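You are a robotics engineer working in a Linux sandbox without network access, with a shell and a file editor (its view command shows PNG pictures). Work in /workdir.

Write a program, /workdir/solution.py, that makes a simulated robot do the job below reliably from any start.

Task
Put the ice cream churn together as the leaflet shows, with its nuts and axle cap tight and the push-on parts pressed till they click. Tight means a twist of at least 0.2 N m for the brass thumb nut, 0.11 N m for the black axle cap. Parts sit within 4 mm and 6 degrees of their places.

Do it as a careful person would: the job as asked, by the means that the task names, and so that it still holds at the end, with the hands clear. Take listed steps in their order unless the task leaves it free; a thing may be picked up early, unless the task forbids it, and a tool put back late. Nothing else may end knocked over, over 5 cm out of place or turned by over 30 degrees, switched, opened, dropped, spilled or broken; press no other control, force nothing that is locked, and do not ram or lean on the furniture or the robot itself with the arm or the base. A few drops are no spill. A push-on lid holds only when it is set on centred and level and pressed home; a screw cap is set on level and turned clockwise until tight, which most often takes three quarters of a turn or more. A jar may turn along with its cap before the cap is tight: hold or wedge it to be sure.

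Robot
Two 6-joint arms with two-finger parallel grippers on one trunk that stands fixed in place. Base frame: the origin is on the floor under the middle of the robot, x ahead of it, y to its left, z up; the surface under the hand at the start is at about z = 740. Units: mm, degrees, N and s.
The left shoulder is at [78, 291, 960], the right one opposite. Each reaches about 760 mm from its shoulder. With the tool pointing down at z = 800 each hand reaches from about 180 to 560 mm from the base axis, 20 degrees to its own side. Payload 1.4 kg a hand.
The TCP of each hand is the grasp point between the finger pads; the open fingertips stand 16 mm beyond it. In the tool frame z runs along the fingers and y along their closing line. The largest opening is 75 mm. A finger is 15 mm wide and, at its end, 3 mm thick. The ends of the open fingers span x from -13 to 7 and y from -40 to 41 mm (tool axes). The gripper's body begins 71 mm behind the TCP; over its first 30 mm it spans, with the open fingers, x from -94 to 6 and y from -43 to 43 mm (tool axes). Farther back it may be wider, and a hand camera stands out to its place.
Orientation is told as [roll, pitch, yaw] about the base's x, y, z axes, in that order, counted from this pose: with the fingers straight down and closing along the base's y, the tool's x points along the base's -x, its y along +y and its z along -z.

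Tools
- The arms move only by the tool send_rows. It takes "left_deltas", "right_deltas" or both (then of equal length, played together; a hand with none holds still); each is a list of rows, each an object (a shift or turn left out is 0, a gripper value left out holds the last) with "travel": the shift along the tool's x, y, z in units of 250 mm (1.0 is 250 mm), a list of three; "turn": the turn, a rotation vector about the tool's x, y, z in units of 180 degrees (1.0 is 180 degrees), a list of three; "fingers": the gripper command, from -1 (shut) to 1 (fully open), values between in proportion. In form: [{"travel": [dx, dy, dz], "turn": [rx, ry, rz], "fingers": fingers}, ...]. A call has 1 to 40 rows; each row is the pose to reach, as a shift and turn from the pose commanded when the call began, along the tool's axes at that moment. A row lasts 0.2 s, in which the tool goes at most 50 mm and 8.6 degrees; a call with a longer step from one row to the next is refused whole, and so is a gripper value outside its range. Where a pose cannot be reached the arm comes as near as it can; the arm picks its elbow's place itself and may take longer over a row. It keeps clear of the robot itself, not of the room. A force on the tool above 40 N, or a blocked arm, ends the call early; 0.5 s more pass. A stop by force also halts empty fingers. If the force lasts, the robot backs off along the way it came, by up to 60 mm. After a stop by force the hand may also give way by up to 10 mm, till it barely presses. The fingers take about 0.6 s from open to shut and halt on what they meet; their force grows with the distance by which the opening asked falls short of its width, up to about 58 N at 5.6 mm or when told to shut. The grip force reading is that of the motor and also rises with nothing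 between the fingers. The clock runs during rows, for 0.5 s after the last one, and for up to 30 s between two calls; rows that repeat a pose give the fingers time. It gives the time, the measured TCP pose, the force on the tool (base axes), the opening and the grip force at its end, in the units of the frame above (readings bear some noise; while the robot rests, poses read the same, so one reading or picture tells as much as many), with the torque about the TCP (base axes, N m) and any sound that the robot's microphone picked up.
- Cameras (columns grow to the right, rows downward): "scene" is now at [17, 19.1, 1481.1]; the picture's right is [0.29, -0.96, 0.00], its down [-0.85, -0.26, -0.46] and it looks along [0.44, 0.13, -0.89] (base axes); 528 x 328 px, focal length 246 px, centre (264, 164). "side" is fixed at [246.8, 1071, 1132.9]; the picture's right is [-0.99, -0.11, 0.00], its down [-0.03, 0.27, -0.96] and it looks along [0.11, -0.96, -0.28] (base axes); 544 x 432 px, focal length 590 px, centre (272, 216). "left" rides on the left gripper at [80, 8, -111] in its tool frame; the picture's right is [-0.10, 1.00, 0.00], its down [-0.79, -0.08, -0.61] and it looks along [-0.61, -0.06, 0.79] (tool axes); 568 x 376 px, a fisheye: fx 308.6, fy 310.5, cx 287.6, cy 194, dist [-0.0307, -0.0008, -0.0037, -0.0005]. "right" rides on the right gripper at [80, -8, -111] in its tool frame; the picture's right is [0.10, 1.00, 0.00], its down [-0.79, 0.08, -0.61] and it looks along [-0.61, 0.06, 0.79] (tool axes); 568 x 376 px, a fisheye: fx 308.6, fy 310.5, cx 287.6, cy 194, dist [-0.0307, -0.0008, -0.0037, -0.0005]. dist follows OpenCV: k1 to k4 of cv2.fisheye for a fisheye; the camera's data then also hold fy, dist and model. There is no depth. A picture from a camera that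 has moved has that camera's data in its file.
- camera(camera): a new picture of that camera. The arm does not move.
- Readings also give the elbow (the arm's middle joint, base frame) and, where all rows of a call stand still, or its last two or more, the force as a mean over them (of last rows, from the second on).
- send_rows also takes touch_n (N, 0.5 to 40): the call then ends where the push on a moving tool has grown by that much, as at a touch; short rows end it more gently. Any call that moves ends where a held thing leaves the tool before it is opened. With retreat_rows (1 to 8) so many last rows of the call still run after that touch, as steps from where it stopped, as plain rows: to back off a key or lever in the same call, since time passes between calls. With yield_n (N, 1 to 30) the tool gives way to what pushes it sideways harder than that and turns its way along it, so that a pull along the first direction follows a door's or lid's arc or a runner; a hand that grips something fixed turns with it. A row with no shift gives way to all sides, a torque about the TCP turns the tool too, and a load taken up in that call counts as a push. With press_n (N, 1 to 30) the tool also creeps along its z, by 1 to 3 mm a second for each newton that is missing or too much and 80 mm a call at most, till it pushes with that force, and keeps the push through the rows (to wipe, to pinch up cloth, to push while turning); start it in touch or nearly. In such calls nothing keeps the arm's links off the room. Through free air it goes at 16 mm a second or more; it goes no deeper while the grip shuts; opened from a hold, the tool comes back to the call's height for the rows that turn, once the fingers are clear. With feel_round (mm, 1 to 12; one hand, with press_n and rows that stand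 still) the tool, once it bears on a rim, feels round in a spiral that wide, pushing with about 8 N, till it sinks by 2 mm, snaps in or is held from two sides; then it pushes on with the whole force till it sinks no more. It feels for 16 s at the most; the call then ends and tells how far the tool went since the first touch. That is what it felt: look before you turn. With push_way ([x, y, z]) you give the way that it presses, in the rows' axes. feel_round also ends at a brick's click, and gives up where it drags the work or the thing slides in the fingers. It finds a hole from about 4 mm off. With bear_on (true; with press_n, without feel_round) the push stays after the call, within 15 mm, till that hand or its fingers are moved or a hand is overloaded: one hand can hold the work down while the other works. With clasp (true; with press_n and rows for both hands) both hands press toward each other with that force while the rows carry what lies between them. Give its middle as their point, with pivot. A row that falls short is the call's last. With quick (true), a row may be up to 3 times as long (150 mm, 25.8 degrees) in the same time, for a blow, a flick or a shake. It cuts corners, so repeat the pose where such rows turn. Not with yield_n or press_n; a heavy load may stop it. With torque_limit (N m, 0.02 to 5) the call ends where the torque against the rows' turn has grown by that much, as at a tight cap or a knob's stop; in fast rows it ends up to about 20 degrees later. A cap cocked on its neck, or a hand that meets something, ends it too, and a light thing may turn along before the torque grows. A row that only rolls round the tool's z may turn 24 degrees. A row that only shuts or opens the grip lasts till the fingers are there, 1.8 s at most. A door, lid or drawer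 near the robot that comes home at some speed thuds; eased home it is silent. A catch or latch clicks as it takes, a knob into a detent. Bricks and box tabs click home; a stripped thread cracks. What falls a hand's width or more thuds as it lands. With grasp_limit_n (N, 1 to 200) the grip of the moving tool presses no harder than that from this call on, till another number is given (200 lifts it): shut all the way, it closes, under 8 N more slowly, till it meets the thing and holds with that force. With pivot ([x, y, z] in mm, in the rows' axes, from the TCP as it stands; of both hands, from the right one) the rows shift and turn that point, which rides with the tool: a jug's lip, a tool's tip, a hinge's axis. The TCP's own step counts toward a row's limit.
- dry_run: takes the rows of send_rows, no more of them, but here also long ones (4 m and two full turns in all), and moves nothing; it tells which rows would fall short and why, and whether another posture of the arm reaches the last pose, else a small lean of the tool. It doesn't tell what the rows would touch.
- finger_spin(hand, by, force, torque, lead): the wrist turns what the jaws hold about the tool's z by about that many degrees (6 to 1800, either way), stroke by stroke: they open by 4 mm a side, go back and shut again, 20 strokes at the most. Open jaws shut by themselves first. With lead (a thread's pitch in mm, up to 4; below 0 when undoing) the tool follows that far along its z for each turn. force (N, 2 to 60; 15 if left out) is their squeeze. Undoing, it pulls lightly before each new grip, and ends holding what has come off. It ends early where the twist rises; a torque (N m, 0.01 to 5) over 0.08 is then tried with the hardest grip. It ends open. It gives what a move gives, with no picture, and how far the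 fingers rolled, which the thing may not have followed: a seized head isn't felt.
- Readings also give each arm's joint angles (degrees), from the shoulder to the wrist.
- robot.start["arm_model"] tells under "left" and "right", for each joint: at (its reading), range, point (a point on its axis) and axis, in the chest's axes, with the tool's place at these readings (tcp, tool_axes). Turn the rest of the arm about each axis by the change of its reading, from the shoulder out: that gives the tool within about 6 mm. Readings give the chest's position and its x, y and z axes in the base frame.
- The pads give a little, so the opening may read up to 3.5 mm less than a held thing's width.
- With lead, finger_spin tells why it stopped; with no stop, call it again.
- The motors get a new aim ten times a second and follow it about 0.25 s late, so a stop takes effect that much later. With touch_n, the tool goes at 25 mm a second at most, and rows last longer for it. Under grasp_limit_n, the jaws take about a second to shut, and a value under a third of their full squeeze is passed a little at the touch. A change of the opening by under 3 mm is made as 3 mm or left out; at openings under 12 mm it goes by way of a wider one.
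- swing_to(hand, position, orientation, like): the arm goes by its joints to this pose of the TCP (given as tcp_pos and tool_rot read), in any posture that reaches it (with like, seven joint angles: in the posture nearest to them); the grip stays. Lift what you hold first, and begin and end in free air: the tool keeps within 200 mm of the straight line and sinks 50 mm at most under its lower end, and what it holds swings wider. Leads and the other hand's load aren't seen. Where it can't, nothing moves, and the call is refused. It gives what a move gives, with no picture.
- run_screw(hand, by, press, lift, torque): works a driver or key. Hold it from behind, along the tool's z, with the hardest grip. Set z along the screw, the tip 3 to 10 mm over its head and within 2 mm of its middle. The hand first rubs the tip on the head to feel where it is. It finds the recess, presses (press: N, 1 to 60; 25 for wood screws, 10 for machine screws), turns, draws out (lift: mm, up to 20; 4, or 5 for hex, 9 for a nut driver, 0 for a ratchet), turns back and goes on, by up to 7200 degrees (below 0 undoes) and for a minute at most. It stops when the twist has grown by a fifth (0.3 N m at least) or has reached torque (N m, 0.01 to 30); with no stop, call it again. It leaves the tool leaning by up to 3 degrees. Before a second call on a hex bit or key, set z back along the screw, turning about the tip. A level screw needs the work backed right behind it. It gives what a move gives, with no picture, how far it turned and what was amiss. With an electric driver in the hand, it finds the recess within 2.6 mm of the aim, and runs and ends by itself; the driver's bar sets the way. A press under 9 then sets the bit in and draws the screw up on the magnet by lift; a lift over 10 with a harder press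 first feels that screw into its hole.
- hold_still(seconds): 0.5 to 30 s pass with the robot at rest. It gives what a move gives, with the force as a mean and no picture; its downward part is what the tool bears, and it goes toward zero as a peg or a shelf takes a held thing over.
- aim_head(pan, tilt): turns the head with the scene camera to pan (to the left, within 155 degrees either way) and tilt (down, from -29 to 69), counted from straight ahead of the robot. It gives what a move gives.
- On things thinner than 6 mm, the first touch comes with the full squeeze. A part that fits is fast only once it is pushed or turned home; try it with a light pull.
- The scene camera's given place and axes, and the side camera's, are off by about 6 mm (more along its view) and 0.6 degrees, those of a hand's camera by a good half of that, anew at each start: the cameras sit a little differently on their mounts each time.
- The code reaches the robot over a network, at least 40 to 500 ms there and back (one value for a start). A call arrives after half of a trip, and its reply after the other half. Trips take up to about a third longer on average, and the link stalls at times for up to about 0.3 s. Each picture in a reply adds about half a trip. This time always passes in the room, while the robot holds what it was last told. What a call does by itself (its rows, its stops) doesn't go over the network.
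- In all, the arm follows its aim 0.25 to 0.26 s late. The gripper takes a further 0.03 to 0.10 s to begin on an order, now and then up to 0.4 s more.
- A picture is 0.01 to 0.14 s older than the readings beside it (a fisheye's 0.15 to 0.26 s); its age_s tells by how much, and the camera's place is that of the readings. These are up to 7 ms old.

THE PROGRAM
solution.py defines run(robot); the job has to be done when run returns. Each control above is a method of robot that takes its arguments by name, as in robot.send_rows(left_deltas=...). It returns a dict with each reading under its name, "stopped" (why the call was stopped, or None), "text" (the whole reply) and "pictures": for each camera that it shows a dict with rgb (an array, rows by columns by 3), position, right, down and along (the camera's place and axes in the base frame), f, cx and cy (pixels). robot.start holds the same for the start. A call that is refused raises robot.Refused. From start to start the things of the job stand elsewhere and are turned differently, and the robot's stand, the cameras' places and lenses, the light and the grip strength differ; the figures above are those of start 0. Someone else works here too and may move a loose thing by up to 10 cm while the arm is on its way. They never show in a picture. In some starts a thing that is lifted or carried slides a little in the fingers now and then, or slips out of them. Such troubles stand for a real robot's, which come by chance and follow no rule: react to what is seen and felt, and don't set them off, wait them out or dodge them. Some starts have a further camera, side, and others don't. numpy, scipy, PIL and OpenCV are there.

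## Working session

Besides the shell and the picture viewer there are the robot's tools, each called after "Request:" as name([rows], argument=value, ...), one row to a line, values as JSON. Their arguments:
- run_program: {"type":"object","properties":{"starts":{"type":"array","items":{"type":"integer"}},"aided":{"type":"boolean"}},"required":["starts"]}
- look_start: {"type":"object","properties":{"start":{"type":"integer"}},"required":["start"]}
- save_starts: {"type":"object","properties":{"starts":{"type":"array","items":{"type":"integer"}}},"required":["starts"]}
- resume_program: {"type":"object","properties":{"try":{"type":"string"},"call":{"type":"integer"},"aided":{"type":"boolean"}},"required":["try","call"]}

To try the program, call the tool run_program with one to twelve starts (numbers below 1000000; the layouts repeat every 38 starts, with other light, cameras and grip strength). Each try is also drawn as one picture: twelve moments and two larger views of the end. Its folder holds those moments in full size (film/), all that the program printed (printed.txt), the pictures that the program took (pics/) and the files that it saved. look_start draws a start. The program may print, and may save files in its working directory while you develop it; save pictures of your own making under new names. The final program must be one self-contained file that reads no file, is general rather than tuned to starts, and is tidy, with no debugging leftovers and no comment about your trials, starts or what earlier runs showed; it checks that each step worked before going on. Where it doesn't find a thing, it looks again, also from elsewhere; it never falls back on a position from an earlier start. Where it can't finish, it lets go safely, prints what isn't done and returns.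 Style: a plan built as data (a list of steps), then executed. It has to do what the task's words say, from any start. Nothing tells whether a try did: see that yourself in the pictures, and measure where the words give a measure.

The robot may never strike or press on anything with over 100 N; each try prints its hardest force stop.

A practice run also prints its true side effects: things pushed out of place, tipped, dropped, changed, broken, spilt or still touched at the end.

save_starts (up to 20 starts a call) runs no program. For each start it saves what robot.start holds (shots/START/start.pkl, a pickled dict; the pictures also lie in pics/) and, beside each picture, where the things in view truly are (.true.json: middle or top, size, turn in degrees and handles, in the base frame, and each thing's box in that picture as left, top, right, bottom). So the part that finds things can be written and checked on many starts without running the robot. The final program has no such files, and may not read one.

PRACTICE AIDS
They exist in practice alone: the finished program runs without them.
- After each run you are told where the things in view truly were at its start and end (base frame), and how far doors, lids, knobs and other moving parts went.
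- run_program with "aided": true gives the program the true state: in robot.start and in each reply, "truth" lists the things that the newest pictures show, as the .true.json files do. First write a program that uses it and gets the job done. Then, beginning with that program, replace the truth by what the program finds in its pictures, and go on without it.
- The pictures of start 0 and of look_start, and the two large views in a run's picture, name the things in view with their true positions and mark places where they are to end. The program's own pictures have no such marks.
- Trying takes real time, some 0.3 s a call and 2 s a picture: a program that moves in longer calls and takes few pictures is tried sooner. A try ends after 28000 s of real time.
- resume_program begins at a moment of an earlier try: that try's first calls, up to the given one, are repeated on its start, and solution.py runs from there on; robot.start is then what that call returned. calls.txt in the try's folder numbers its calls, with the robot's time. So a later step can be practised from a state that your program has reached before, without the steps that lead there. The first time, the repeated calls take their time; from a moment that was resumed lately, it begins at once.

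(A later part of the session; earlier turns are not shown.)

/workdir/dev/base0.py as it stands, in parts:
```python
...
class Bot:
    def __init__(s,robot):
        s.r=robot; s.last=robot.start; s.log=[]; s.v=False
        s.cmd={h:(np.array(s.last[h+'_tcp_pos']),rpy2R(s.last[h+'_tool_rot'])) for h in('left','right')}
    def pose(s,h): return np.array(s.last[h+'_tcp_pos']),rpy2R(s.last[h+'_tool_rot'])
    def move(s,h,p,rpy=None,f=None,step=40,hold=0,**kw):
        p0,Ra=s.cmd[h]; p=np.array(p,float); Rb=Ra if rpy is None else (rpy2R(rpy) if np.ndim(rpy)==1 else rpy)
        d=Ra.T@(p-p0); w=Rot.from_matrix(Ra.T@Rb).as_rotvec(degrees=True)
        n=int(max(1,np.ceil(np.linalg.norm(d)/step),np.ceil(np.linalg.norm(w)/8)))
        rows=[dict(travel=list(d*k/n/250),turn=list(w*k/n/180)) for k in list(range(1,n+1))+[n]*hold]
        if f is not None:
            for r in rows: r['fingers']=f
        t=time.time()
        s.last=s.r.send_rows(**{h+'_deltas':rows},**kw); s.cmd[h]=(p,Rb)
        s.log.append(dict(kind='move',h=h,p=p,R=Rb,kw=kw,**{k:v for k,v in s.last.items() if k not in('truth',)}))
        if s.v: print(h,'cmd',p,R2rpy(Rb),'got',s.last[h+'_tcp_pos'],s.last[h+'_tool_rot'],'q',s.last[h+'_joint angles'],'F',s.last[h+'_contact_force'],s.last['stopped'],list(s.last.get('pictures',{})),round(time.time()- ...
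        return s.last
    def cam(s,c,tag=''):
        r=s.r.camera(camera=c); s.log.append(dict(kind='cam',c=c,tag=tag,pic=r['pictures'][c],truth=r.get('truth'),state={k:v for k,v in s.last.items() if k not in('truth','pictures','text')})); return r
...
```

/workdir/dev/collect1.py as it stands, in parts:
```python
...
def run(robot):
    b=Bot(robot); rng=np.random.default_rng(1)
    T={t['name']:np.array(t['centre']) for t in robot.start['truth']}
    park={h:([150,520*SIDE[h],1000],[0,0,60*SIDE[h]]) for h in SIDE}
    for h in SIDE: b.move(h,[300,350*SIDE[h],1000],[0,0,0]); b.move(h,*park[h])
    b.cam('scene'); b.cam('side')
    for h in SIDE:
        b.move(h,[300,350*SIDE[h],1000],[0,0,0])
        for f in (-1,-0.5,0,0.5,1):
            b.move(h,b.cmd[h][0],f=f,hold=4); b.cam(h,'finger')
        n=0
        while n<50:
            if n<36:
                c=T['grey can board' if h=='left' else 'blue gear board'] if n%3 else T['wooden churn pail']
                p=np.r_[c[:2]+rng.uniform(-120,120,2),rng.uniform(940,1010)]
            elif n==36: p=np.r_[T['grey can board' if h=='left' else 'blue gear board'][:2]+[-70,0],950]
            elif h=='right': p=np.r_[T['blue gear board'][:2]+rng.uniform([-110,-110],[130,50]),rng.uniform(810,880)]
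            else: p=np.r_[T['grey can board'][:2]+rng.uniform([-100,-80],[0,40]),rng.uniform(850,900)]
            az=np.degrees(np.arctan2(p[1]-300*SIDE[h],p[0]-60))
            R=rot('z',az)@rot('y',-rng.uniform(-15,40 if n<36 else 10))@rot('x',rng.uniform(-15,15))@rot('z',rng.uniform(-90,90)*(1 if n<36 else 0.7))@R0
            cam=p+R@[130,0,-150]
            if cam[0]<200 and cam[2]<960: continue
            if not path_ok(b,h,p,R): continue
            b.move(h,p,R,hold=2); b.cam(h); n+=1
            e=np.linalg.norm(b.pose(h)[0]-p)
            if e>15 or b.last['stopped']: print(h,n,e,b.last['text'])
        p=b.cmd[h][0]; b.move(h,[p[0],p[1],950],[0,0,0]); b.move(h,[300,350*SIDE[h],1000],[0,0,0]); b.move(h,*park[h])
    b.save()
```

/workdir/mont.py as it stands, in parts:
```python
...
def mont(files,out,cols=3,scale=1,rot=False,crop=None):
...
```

View /workdir/v/a.png

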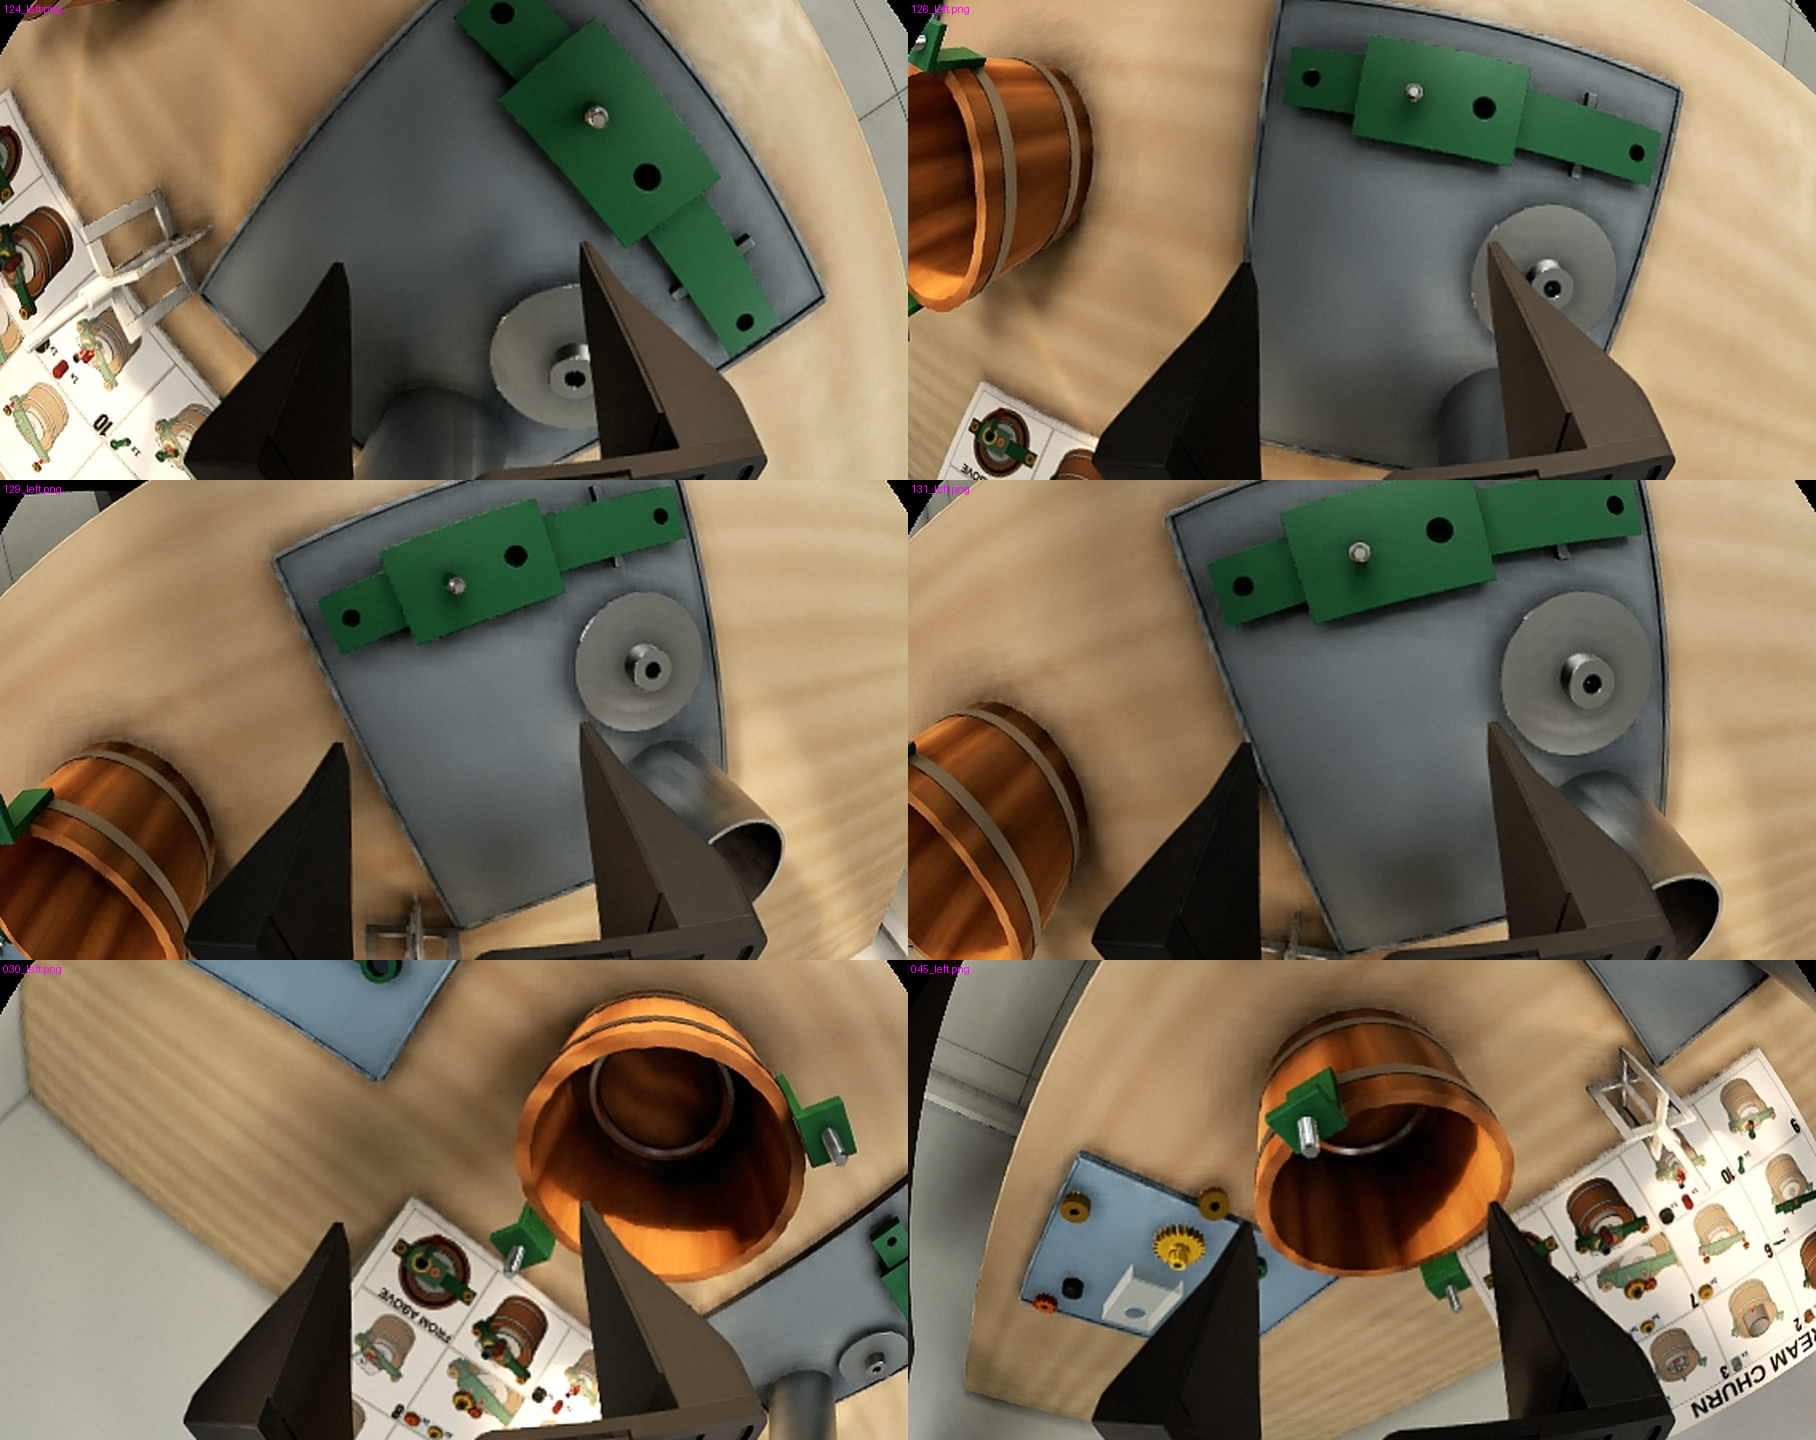

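```bash
cd /workdir && mkdir -p src && cat > src/a_geom.py <<'E'
import numpy as np
import cv2
from scipy.spatial.transform import Rotation


# ---------------------------------------------------------------- poses

UP = np.array([0.0, 0.0, 1.0])
DOWN_TOOL = np.diag([-1.0, 1.0, -1.0])


def rx(deg):
    c, s = np.cos(np.radians(deg)), np.sin(np.radians(deg))
    return np.array([[1, 0, 0], [0, c, -s], [0, s, c]])


def ry(deg):
    c, s = np.cos(np.radians(deg)), np.sin(np.radians(deg))
    return np.array([[c, 0, s], [0, 1, 0], [-s, 0, c]])


def rz(deg):
    c, s = np.cos(np.radians(deg)), np.sin(np.radians(deg))
    return np.array([[c, -s, 0], [s, c, 0], [0, 0, 1]])


def turn(vector):
    """Rotation matrix of a rotation vector given in degrees."""
    return cv2.Rodrigues(np.radians(np.asarray(vector, float)))[0]


def turn_vector(matrix):
    return Rotation.from_matrix(matrix).as_rotvec(degrees=True)


def pose(position=(0, 0, 0), rotation=np.eye(3)):
    out = np.eye(4)
    out[:3, :3] = rotation
    out[:3, 3] = position
    return out


def inv(t):
    return pose(-t[:3, :3].T @ t[:3, 3], t[:3, :3].T)


def apply(t, points):
    return np.asarray(points, float) @ t[:3, :3].T + t[:3, 3]


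def twist(v):
    """Pose of a shift (mm) and a rotation vector (degrees)."""
    return pose(v[:3], turn(v[3:6]))


def untwist(t):
    return np.r_[t[:3, 3], turn_vector(t[:3, :3])]


def shifted(t, by):
    return pose(t[:3, 3] + by, t[:3, :3])


def norm(v):
    return np.linalg.norm(v, axis=-1)


def unit(v):
    v = np.asarray(v, float)
    return v / np.maximum(np.linalg.norm(v, axis=-1, keepdims=True), 1e-9)


def wrap(deg, period=360.0):
    return (deg + period / 2) % period - period / 2


def heading(v):
    return np.degrees(np.arctan2(v[1], v[0]))


def angle(a, b):
    return np.degrees(np.arccos(np.clip(unit(a) @ unit(b), -1, 1)))
E
cat > dev/vis0.py <<'E'
import sys; sys.path.insert(0,'/workdir/src')
from a_geom import *
import pickle
np.set_printoptions(precision=2,suppress=True,linewidth=200)
SIDE={'left':1,'right':-1}
def rpy2R(r): return rz(r[2])@ry(r[1])@rx(r[0])@DOWN_TOOL
def fk(h,q,frames=False):
    s=SIDE[h]; R=rz(-s*q[0]); p0=np.array([60,300.*s,960]); A=[(p0,-s*UP)]; p=p0+R@[20,0,0]
    A.append((p,R[:,1])); R=R@ry(q[1]); p=p+R@[0,0,264]
    A.append((p,R[:,1])); R=R@ry(q[2]); p=p+R@[-60,0,245]
    A.append((p,R[:,1])); R=R@ry(q[3]); p=p+R@[0,0,74]
    A.append((p,-s*R[:,0])); R=R@rx(-s*(q[4]-90)); A.append((p,-s*R[:,2])); R=R@rz(-s*q[5]); p=p+R@[44,0,166.3]
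    return (pose(p,R),A) if frames else pose(p,R)
def ik(h,T):
    p,R=T[:3,3],T[:3,:3]
    s=SIDE[h]; w=p-R@[44,0,166.3]-[60,300*s,960]
    az=heading(w); M=rz(-az)@R
    phi,b,c=Rotation.from_matrix(M).as_euler('YXZ',degrees=True); phi=phi%360
    r=np.hypot(w[0],w[1])-20-74*np.sin(np.radians(phi)); z=w[2]-74*np.cos(np.radians(phi))
    L=np.hypot(60,245); k=(r*r+z*z-264**2-L*L)/(2*264*L)
    if abs(k)>1: return None
    e=np.arccos(k); q2=np.degrees(np.arctan2(r,z)-np.arctan2(L*np.sin(e),264+L*np.cos(e))); q3=np.degrees(e+np.arctan2(60,245))
    return np.array([-s*az,q2,q3,phi-q2-q3,90-s*b,-s*c])
def campose(pic):
    R=np.array([pic['right'],pic['down'],pic['along']],float).T; u,_,v=np.linalg.svd(R); return pose(pic['position'],u@v)
class Lens:
    def __init__(s,pic):
        s.f=np.array([pic['f'],pic.get('fy',pic['f'])]); s.c=np.array([pic['cx'],pic['cy']]); s.k=pic.get('dist') if pic.get('model')=='fisheye' else None
    def project(s,P):
        if s.k is None: return P[...,:2]/np.maximum(P[...,2:],1e-3)*s.f+s.c
        r=np.hypot(P[...,0],P[...,1])+1e-9; t=np.arctan2(r,P[...,2]); t2=np.minimum(t*t,2.5); k=s.k
        return P[...,:2]*(t*(1+t2*(k[0]+t2*(k[1]+t2*(k[2]+t2*k[3]))))/r)[...,None]*s.f+s.c
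class Shape:
    def __init__(s,step=4): s.P=[];s.T=[];s.cones=[];s.discs=[];s.boxes=[];s.step=step;s.sil=[]
    def line(s,a,b,n=None):
        a,b=np.array(a,float),np.array(b,float); n=n or max(1,int(norm(b-a)/s.step+0.013))
        t=(np.arange(n)+.5)/n; s.P.append(a+t[:,None]*(b-a)); s.T.append(np.tile(unit(b-a),(n,1))); return s
    def ring(s,r,z,at=(0,0),n=None):
        n=n or max(10,int(2*np.pi*r/s.step)); a=np.arange(n)*2*np.pi/n
        s.P.append(np.c_[at[0]+r*np.cos(a),at[1]+r*np.sin(a),a*0+z]); s.T.append(np.c_[-np.sin(a),np.cos(a),a*0]); return s
    def rect(s,x0,x1,y0,y1,z,n=(None,None)):
        c=[(x0,y0,z),(x1,y0,z),(x1,y1,z),(x0,y1,z)]
        for i in range(4): s.line(c[i],c[(i+1)%4],n[i%2])
        return s
    def box(s,x0,x1,y0,y1,z0,z1,edges='tbv',n=(None,None,None)):
        s.boxes.append((min(x0,x1),min(y0,y1),z0,max(x0,x1),max(y0,y1),z1))
        if 't' in edges: s.rect(x0,x1,y0,y1,z1,n)
        if 'b' in edges: s.rect(x0,x1,y0,y1,z0,n)
        if 'v' in edges:
            for x in(x0,x1):
                for y in(y0,y1): s.line((x,y,z0),(x,y,z1),n[2])
        return s
    def wall(s,r0,z0,r1,z1,at=(0,0),n=None):
        s.cones.append((at[0],at[1],r0,z0,r1,z1)); n=max(1,int((z1-z0)/s.step)) if n is None else n
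        for t in (np.arange(n)+.5)/max(n,1): s.sil.append((at[0],at[1],z0+t*(z1-z0),r0+t*(r1-r0),(r1-r0)/(z1-z0)))
        return s
    def disc(s,r0,r1,z,at=(0,0)): s.discs.append((at[0],at[1],r0,r1,z)); return s
    def done(s):
        s.P=np.concatenate(s.P); s.T=np.concatenate(s.T); s.sil=np.array(s.sil,float).reshape(-1,5); return s
    def edges(s,eye):
        if not len(s.sil): return s.P,s.T
        c=s.sil[:,:3]; r=s.sil[:,3]; k=s.sil[:,4]; d=eye-c; D=np.hypot(d[:,0],d[:,1])+1e-6
        cosa=(r+k*d[:,2])/D; a0=np.arctan2(d[:,1],d[:,0]); da=np.arccos(np.clip(cosa,-1,1)); P=[s.P];T=[s.T]
        for a in(a0-da,a0+da):
            u=np.c_[np.cos(a),np.sin(a),a*0]; P.append(c+r[:,None]*u); T.append(unit(u*k[:,None]+UP)*(abs(cosa)<.97)[:,None])
        return np.concatenate(P),np.concatenate(T)
    def hides(s,P,eye,eps=0.6):
        d=eye-P; L=norm(d); d=d/L[:,None]; d[abs(d)<1e-9]=1e-9; hit=np.zeros(len(P),bool)
        for b in s.boxes:
            t0=(np.array(b[:3])+.1-P)/d; t1=(np.array(b[3:])-.1-P)/d; a=np.minimum(t0,t1).max(1); e=np.maximum(t0,t1).min(1); hit|=(e>a)&(e>0)&(a<L)
        for x,y,r0,r1,z in s.discs:
            t=(z-P[:,2])/d[:,2]; r=np.hypot(P[:,0]+t*d[:,0]-x,P[:,1]+t*d[:,1]-y); hit|=(t>eps)&(t<L)&(r>=r0)&(r<r1)
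        for x,y,r0,z0,r1,z1 in s.cones:
            k=(r1-r0)/(z1-z0); px,py=P[:,0]-x,P[:,1]-y; r=r0-.05+k*(P[:,2]-z0)
            A=d[:,0]**2+d[:,1]**2-(k*d[:,2])**2; B=px*d[:,0]+py*d[:,1]-r*k*d[:,2]; C=px*px+py*py-r*r; D=B*B-A*C; q=np.sqrt(np.maximum(D,0))
            for t in((-B-q)/A,(-B+q)/A):
                z=P[:,2]+t*d[:,2]; hit|=(D>0)&(t>eps)&(t<L)&(z>z0)&(z<z1)
        return hit
def sample(img,uv):
    sh=uv.shape[:-1]; uv=uv.reshape(-1,2).astype(np.float32); n=len(uv); w=1024; pad=(-n)%w
    m=np.concatenate([uv,np.zeros((pad,2),np.float32)]).reshape(-1,w,2)
    o=cv2.remap(img,m,None,cv2.INTER_LINEAR,borderMode=cv2.BORDER_CONSTANT)
    return o.reshape((-1,)+img.shape[2:])[:n].reshape(sh+img.shape[2:])
def profile(img,uv,nrm,reach,step=0.5):
    o=np.arange(-reach-1,reach+1.01,step); tan=np.c_[-nrm[:,1],nrm[:,0]]
    g=uv[:,None,None]+o[None,None,:,None]*nrm[:,None,None]+np.array([-1.2,0,1.2])[None,:,None,None]*tan[:,None,None]
    v=sample(img,g).mean(1); d=v[:,2:]-v[:,:-2]
    return o[1:-1],norm(d)/(2*step)
def peaks(img,uv,nrm,reach,floor=4):
    o,g=profile(img,uv,nrm,reach); a,b,c=g[:,:-2],g[:,1:-1],g[:,2:]; o=o[1:-1]
    pk=(b>a)&(b>=c)&(b>floor); sc=np.where(pk,np.sqrt(b)*np.exp(-.5*(o/(.6*reach))**2),0); i=sc.argmax(1); k=np.arange(len(i))
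    a,b,c=a[k,i],b[k,i],c[k,i]
    return o[i]+.5*.5*(a-c)/np.minimum(a-2*b+c,-1e-6)*(sc[k,i]>0),b*(sc[k,i]>0)
def load(run):
    L=pickle.load(open(f'/workdir/runs/{run}/log.pkl','rb')); return L
def truthpose(t): return pose(np.array(t['centre'])-[0,0,t['size'][2]/2],rz(t['yaw']))
E
cat > dev/t1.py <<'E'
from vis0 import *
sys.path.insert(0,'/workdir'); from mont import mont
run=sys.argv[1]
L=load(run); C=[e for e in L if e['kind']=='cam' and e['c'] in SIDE]
T={t['name']:t for t in L[4]['truth']}
def board(): return Shape(8).box(-120,120,-150,150,0,11,'t').done()
S={'blue gear board':board(),'grey can board':board(),
 'wooden churn pail':Shape(6).ring(78,115).ring(70,0).wall(70,0,78,115).done(),
 'cream can':Shape(5).ring(42,100).wall(42,0,42,100).done(),'can lid':Shape(5).ring(45,8).ring(12,22).done(),
 'large yellow gear':Shape(5).ring(21,9).done(),'small orange gear':Shape(5).ring(11,10).ring(4,10).done(),'black axle cap':Shape(4).ring(12,15).ring(12,0).wall(12,0,12,15).disc(0,12,15).done(),
 'clear gear cover':Shape(5).box(-45,45,-30,30,0,19,'t').done()}
X={n:truthpose(T[n]) for n in S}
for n in X: X[n][2,3]=T[n]['foot_top_z'][0]
mask={}
for h in SIDE:
    m=np.percentile([e['pic']['rgb'].max(2) for e in C if e['c']==h and not e['tag']],60,axis=0)>85
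    mask[h]=cv2.erode(np.pad(m[1:-1,1:-1],1).astype(np.uint8),np.ones((9,9))).astype(np.float32)
def world(cam):
    P=[];Tn=[]
    for n in S:
        p,t=S[n].edges(apply(inv(X[n]),cam[:3,3])); P.append(apply(X[n],p)); Tn.append(t@X[n][:3,:3].T)
    P=np.concatenate(P);Tn=np.concatenate(Tn); v=norm(Tn)>0
    for n in S:
        if 'board' not in n: v&=~S[n].hides(apply(inv(X[n]),P),apply(inv(X[n]),cam[:3,3]))
    return P[v],Tn[v]
out=[];ims=[]
for e in C:
    h=e['c']; pic=e['pic']; cam=campose(pic); ln=Lens(pic); img=cv2.GaussianBlur(pic['rgb'].astype(np.float32),(0,0),0.7)
    if e['tag']: continue
    P,Tn=world(cam); Pc=apply(inv(cam),P); uv=ln.project(Pc); t=unit(ln.project(apply(inv(cam),P+Tn*.1))-uv)
    gx,gy=cv2.Sobel(img,-1,1,0)/8,cv2.Sobel(img,-1,0,1)/8; a,b,c=(gx*gx).sum(2),(gx*gy).sum(2),(gy*gy).sum(2)
    F=cv2.GaussianBlur(np.dstack([c-a,-2*b])/(a+c+50)[...,None]*mask[h][...,None],(0,0),2.5); d=np.c_[t[:,0]**2-t[:,1]**2,2*t[:,0]*t[:,1]]
    g=np.arange(-7,7.1,.7); W=np.array(np.meshgrid(g,g,np.arange(-6,6.1,1.2))).reshape(3,-1).T; Rs=Rotation.from_rotvec(W,degrees=True).as_matrix()
    piv=np.array([0,0,137.])
    sc=(sample(F,ln.project(((Pc-piv)@Rs+piv).astype(np.float32)))*d).sum((1,2)); i=sc.argmax()
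    cam2=cam@pose(piv)@pose(rotation=Rs[i])@pose(-piv)
    for reach in(10,8,6,4,3,2,2):
        P,Tn=world(cam2); f=lambda x,P: ln.project(apply(inv(cam2@twist(x)),P)); uv=f(np.zeros(6),P); ok=sample(mask[h],uv)>.99; P,Tn,uv=P[ok],Tn[ok],uv[ok]
        t=unit(f(np.zeros(6),P+.1*Tn)-uv); nr=np.c_[-t[:,1],t[:,0]]; r,st=peaks(img,uv,nr,reach)
        J=np.array([((f(v*.01,P)-uv)*nr).sum(1)/.01 for v in np.eye(6)]).T; x=np.zeros(6)
        for it in range(6):
            w=(st>0)/(1+((r-J@x)/(reach*.25))**2); H=J.T@(J*w[:,None])+np.diag([.05]*3+[.2]*3)*reach; x=np.linalg.solve(H,J.T@(w*r))
        cam2=cam2@twist(x)
    inl=((abs(r-J@x)<1)&(st>0))
    tool=pose(e['state'][h+'_tcp_pos'],rpy2R(e['state'][h+'_tool_rot'])); M=inv(tool)@cam
    err=untwist(inv(tool)@cam2@inv(M))
    out.append(dict(h=h,cam=cam,cam2=cam2,H=H,inl=inl.mean(),n=inl.sum(),tool=tool,M=M,q=np.delete(e['state'][h+'_joint angles'],2)))
    if len(out)%5==0: print(h,out[-1]['q'],err,round(inl.mean(),2),inl.sum(),untwist(M))
    im=pic['rgb'].copy()
    for p,k in zip(uv,inl): im[int(p[1]+.5),int(p[0]+.5)]=(0,255,0) if k else (255,0,255)
    ims.append(im)
pickle.dump(out,open(f'/workdir/runs/{run}/poses.pkl','wb'))
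mont(ims[3::17],'/workdir/v/a.png',2,1.5)
E
cd dev && time python3 t1.py 008_start5
```

```text
Traceback (most recent call last):
  File "/workdir/dev/t1.py", line 12, in <module>
    X={n:truthpose(T[n]) for n in S}
                   ~^^^
KeyError: 'blue gear board'

real	0m0.785s
user	0m0.695s
sys	0m0.138s
```

View /workdir/v/a.png

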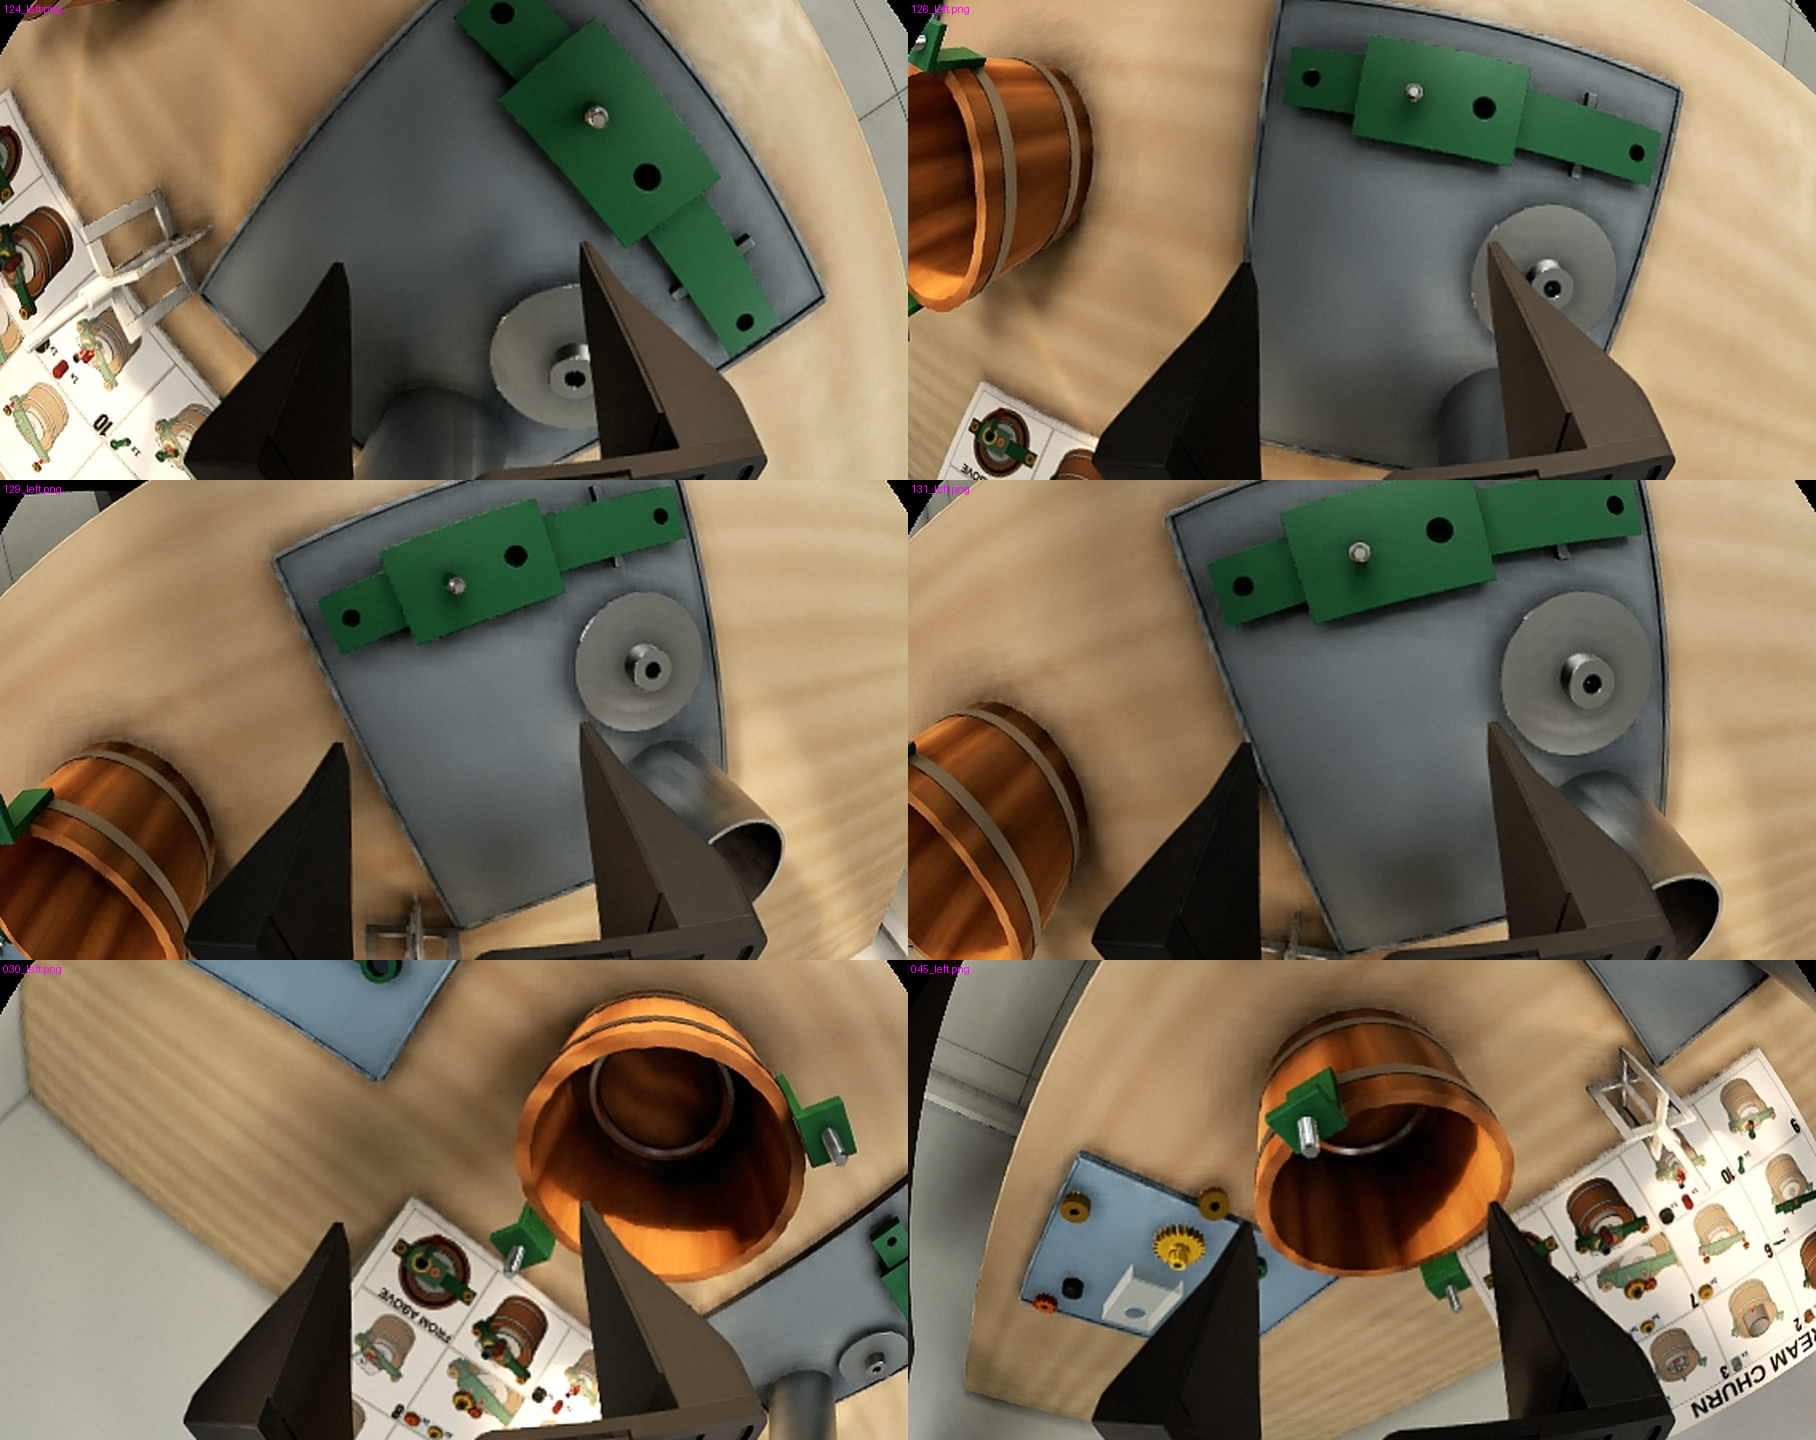

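```bash
cd /workdir/dev && sed -i "s/^T={t\['name'\]:t for t in L\[4\]\['truth'\]}/T={t['name']:t for e in C for t in e['truth']}/" t1.py && time python3 t1.py 008_start5
```

```text
left [-38.8  11.9  94.4  84.5  94.7  58.9] [-5.36  8.31  3.65  3.34 -3.93  3.08] 0.85 204 [  79.9     7.35 -111.1   -28.4   -31.37   91.79]
left [ 24.6 -13.7 117.9  39.1  76.2  -8.6] [-6.73 -5.02 -7.4  -2.66 -3.82  4.54] 0.87 284 [  80.09    7.38 -111.31  -28.43  -31.48   91.75]
left [-29.8  25.6  73.7  54.6  90.3  70.3] [-0.92  2.56 -9.9   2.88 -5.02  2.24] 0.81 108 [  79.6     7.16 -111.09  -28.43  -31.26   91.75]
left [-41.   25.   70.2  80.2  94.2 -17. ] [ 6.27 15.14  1.31 -1.89 -4.74  3.35] 0.87 194 [  79.74    7.45 -111.07  -28.39  -31.47   91.8 ]
left [47.8 23.6 75.1 74.9 98.6 20.4] [-4.63 -6.96 -2.68  0.07 -3.89  3.22] 0.76 328 [  80.      7.16 -111.4   -28.44  -31.39   91.76]
left [-21.8 -11.9 122.3  50.5  84.  -40.6] [ 5.12  7.47 -5.04 -3.83 -2.99  3.86] 0.8 408 [  79.72    7.52 -111.56  -28.4   -31.43   91.72]
left [-13.8 -28.6 136.1  38.5  94.  -65.6] [  5.5    6.02 -10.84  -4.81  -1.49   2.88] 0.82 251 [  79.63    7.64 -111.08  -28.49  -31.4    91.77]
left [-27.7   9.7 117.3  44.5  88.4  35.7] [-1.17  7.46 -3.14  0.87 -3.83  3.54] 0.76 154 [  79.54    7.36 -111.34  -28.42  -31.36   91.76]
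left [-31.2  10.5 116.7  52.8  78.8  27.2] [-0.03  8.34 -0.99 -0.14 -3.89  3.9 ] 0.79 201 [  79.81    7.32 -111.19  -28.36  -31.39   91.73]
left [-29.   40.3  74.3  75.7  87.8  -7. ] [ 1.37 10.29  5.04 -1.89 -4.67  3.59] 0.71 173 [  79.87    7.49 -111.35  -28.42  -31.44   91.76]
right [ 40.   11.3 104.   76.8  95.8 -74.9] [-0.68  0.71  3.14 -1.93  0.25 -2.03] 0.79 240 [  79.52   -7.25 -111.32  -30.55  -27.7    81.16]
right [53.3 14.2 95.4 37.  90.2 40. ] [-0.28 -8.07 10.92  1.03  1.58 -2.69] 0.79 375 [  79.72   -7.06 -111.37  -30.55  -27.72   81.05]
right [ 23.4  20.1  86.   70.   76.9 -82.9] [-0.67 -0.34  3.72 -2.34  0.11 -1.42] 0.8 221 [  79.56   -6.94 -111.26  -30.55  -27.69   81.18]
right [ 8.2 16.6 91.8 64.  78.3 13.1] [ 1.23  3.46  5.17 -0.19  1.28 -1.77] 0.84 315 [  79.5    -7.18 -111.5   -30.56  -27.81   81.08]
right [ 54.   27.3  71.5  47.9  78.4 -76.9] [ 0.73 10.49  4.33 -1.9   1.59 -1.9 ] 0.68 248 [  79.33   -7.13 -111.37  -30.55  -27.69   81.18]
right [ 46.9   8.6  93.8  80.2  95.3 -71.1] [ 1.24 -0.76 -1.69 -2.22  0.79 -2.25] 0.67 226 [  79.67   -7.22 -111.5   -30.6   -27.69   81.16]
right [ 19.3 -11.5 121.3  54.9  86.4 -14.2] [-0.68  2.1   7.05 -0.98  1.57 -1.86] 0.79 335 [  79.52   -7.03 -111.24  -30.53  -27.76   81.1 ]
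right [ 21.   40.6  90.2  61.1  76.1 -52.5] [ 0.5  -0.23  2.9  -1.14  0.99 -0.93] 0.77 111 [  79.71   -7.17 -111.46  -30.47  -27.73   81.1 ]
right [ 17.3  59.2  53.9  69.5  87.3 -45.5] [ 3.13 -0.1  -2.51 -0.73  2.62 -0.87] 0.73 117 [  79.41   -7.12 -111.53  -30.51  -27.73   81.08]
right [  8.2  13.6 124.4  50.9  94.7 -22.7] [-2.67  1.26  0.6  -2.25  2.4  -1.97] 0.82 205 [  79.77   -6.96 -111.65  -30.48  -27.73   81.16]
real	0m36.406s
user	0m32.388s
sys	0m7.633s
```

View /workdir/v/a.png

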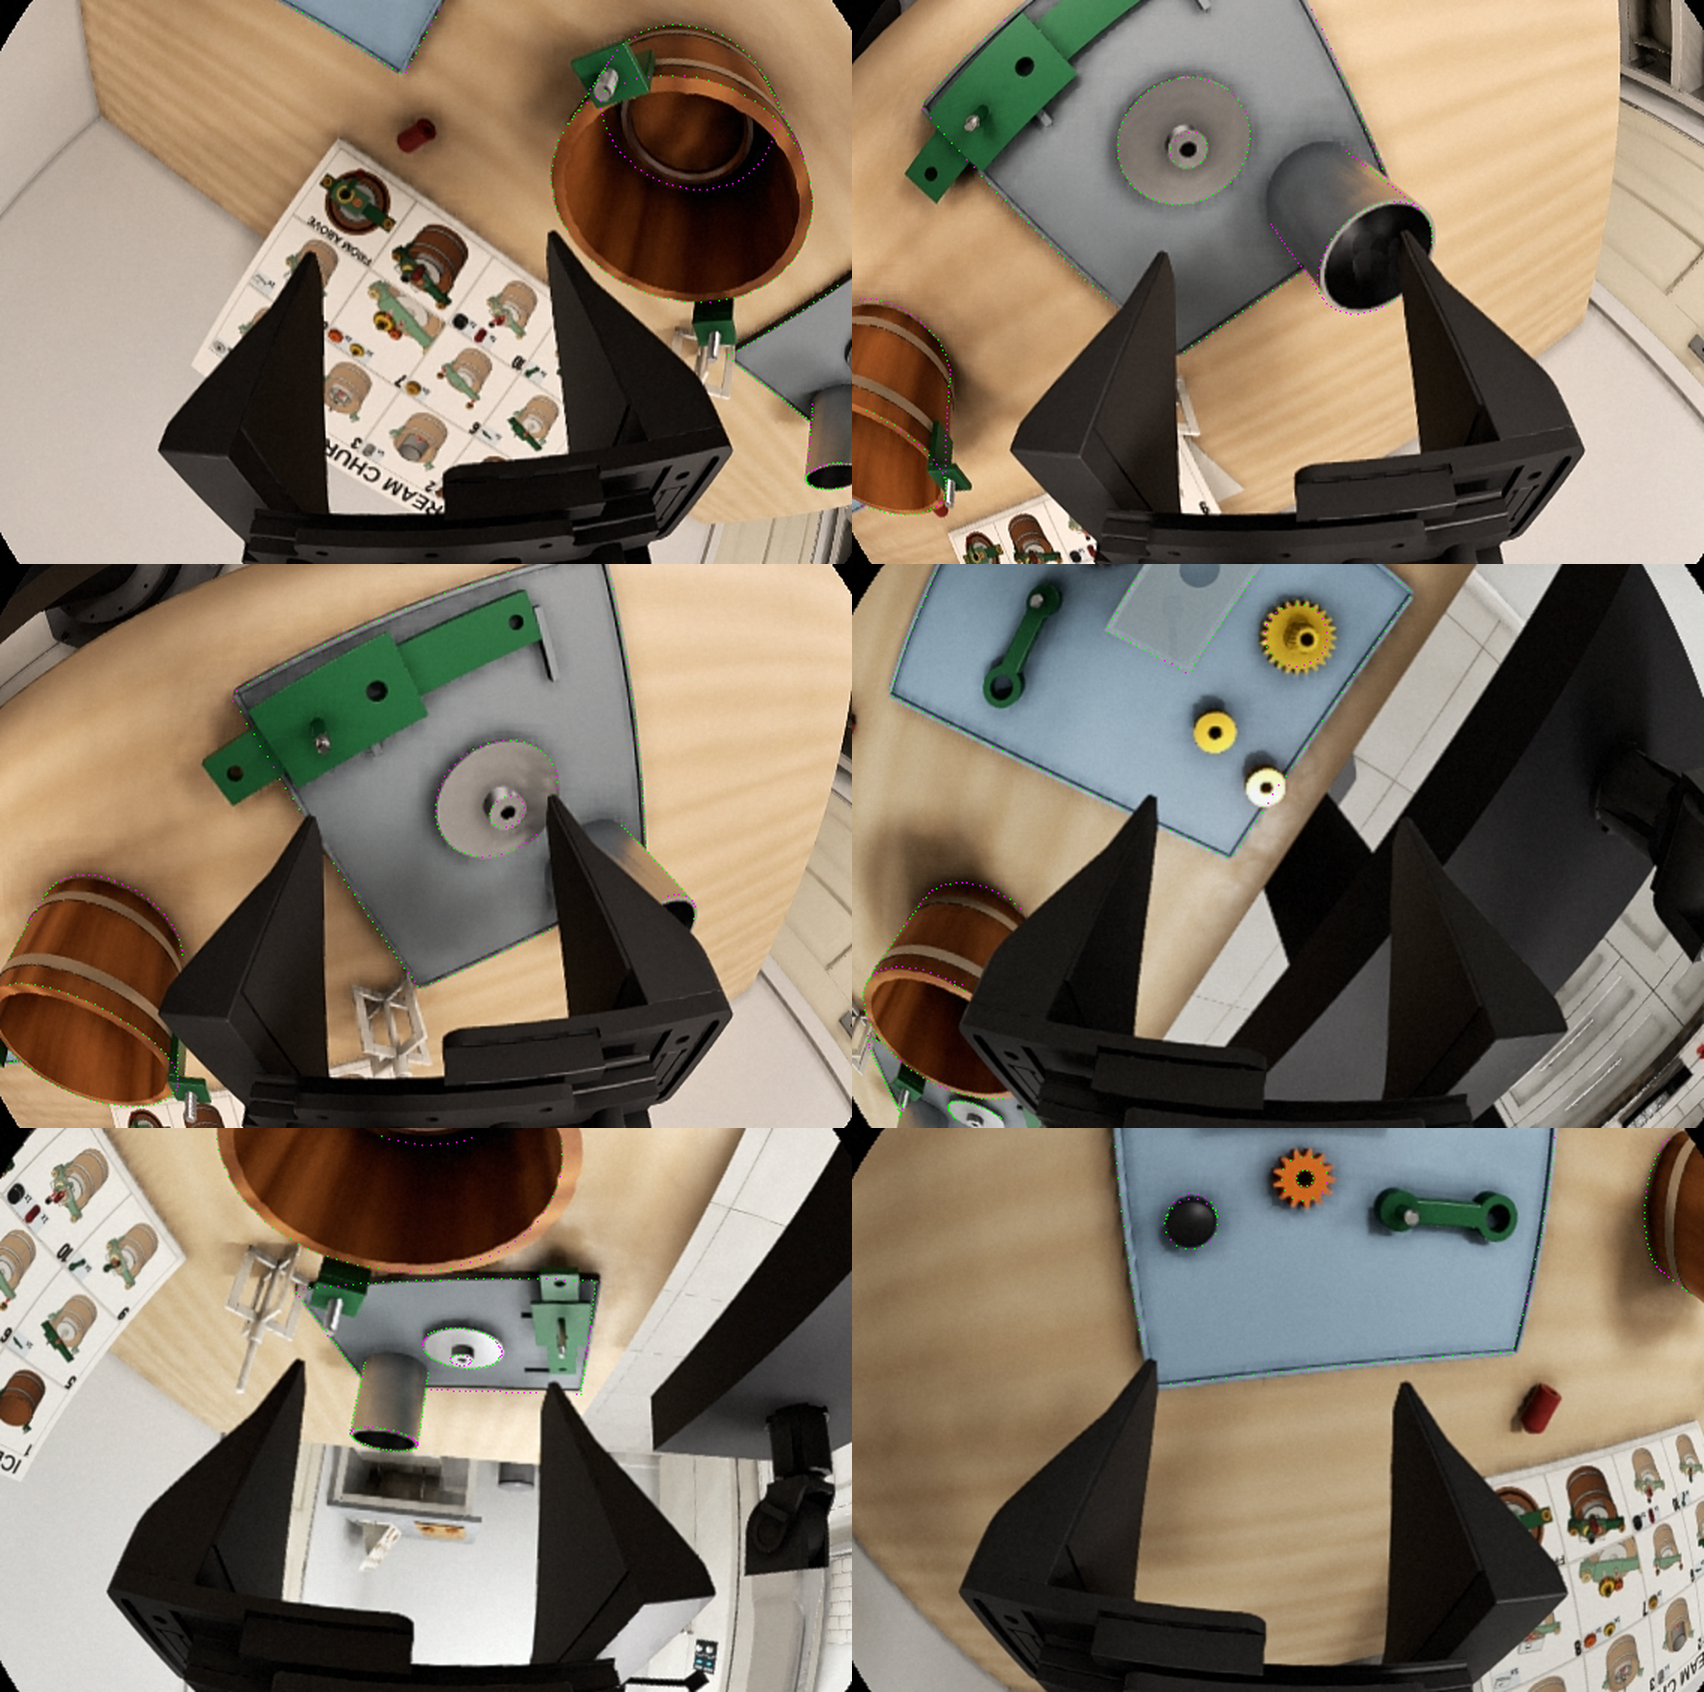

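```bash
cd /workdir/dev && (python3 t1.py 008_start2 | awk 'NR%3==0' & python3 t1.py 008_start24 | awk 'NR%3==0' >/tmp/o; wait; cat /tmp/o)
```

```text
left [-18.7  19.4  90.9  43.7  93.2 -58.1] [-0.8  -9.7   2.19  4.91  2.24  0.74] 0.75 391 [  79.84    7.62 -111.42  -28.41  -31.43   91.76]
left [-10.5 -11.  124.5  33.4  87.6 -80.6] [ 0.69 -6.04  5.09  5.47  0.75 -0.1 ] 0.77 192 [  79.78    7.41 -110.9   -28.41  -31.36   91.74]
left [ -2.9  27.6  90.5  61.6  99.7 -11.1] [ 3.15  1.37 -6.    1.77  4.75  1.19] 0.82 279 [  80.13    7.57 -111.1   -28.4   -31.41   91.69]
right [ 51.6  32.2  58.4  76.4 101.6  -0.1] [-4.99 -3.56  0.54 -0.92  0.12 -2.2 ] 0.74 257 [  79.61   -6.89 -111.85  -30.52  -27.74   81.02]
right [ 55.6  26.   70.   66.4 100.2 -29. ] [-5.42 -3.45  0.12 -0.42 -0.27 -2.65] 0.78 304 [  79.59   -6.92 -111.24  -30.52  -27.75   81.07]
right [ 20.   55.1  59.2  75.3 100.3  -3.1] [-3.34 -5.42  2.82 -1.34 -1.8  -1.71] 0.84 173 [  79.45   -7.22 -111.28  -30.57  -27.71   81.04]
left [-21.8  20.8  88.7  44.2  93.3 -57.7] [-3.51 -1.24 -3.34  0.06  0.95  1.97] 0.76 333 [  80.14    7.18 -110.69  -28.54  -31.36   91.81]
left [-15.2 -10.9 124.3  33.2  87.4 -80.7] [-5.23 -0.8  -4.54 -0.09  1.43  1.53] 0.78 254 [  79.92    7.41 -111.2   -28.44  -31.36   91.83]
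left [ -7.5  27.2  91.1  61.2  99.5 -11.4] [-0.35 -0.12 -2.76 -1.05  0.52  1.54] 0.76 200 [  79.79    7.43 -110.96  -28.48  -31.32   91.83]
right [ 29.9  43.8  44.5  55.5  77.3 -39.5] [ -3.43  -5.78 -10.94  -0.36   2.32   1.24] 0.69 297 [  79.22   -7.19 -111.67  -30.58  -27.82   81.06]
right [37.3 42.5 43.8 64.  94.1 27.5] [ 2.43 -4.24 -3.54  0.61  1.04  1.08] 0.89 277 [  79.65   -7.02 -111.45  -30.64  -27.75   81.11]
right [ 14.7  51.3  69.5  70.8  76.4 -41.8] [ 1.86 -2.52 -4.82  0.14 -0.83  2.02] 0.7 160 [  79.56   -6.84 -111.61  -30.64  -27.78   81.06]
```

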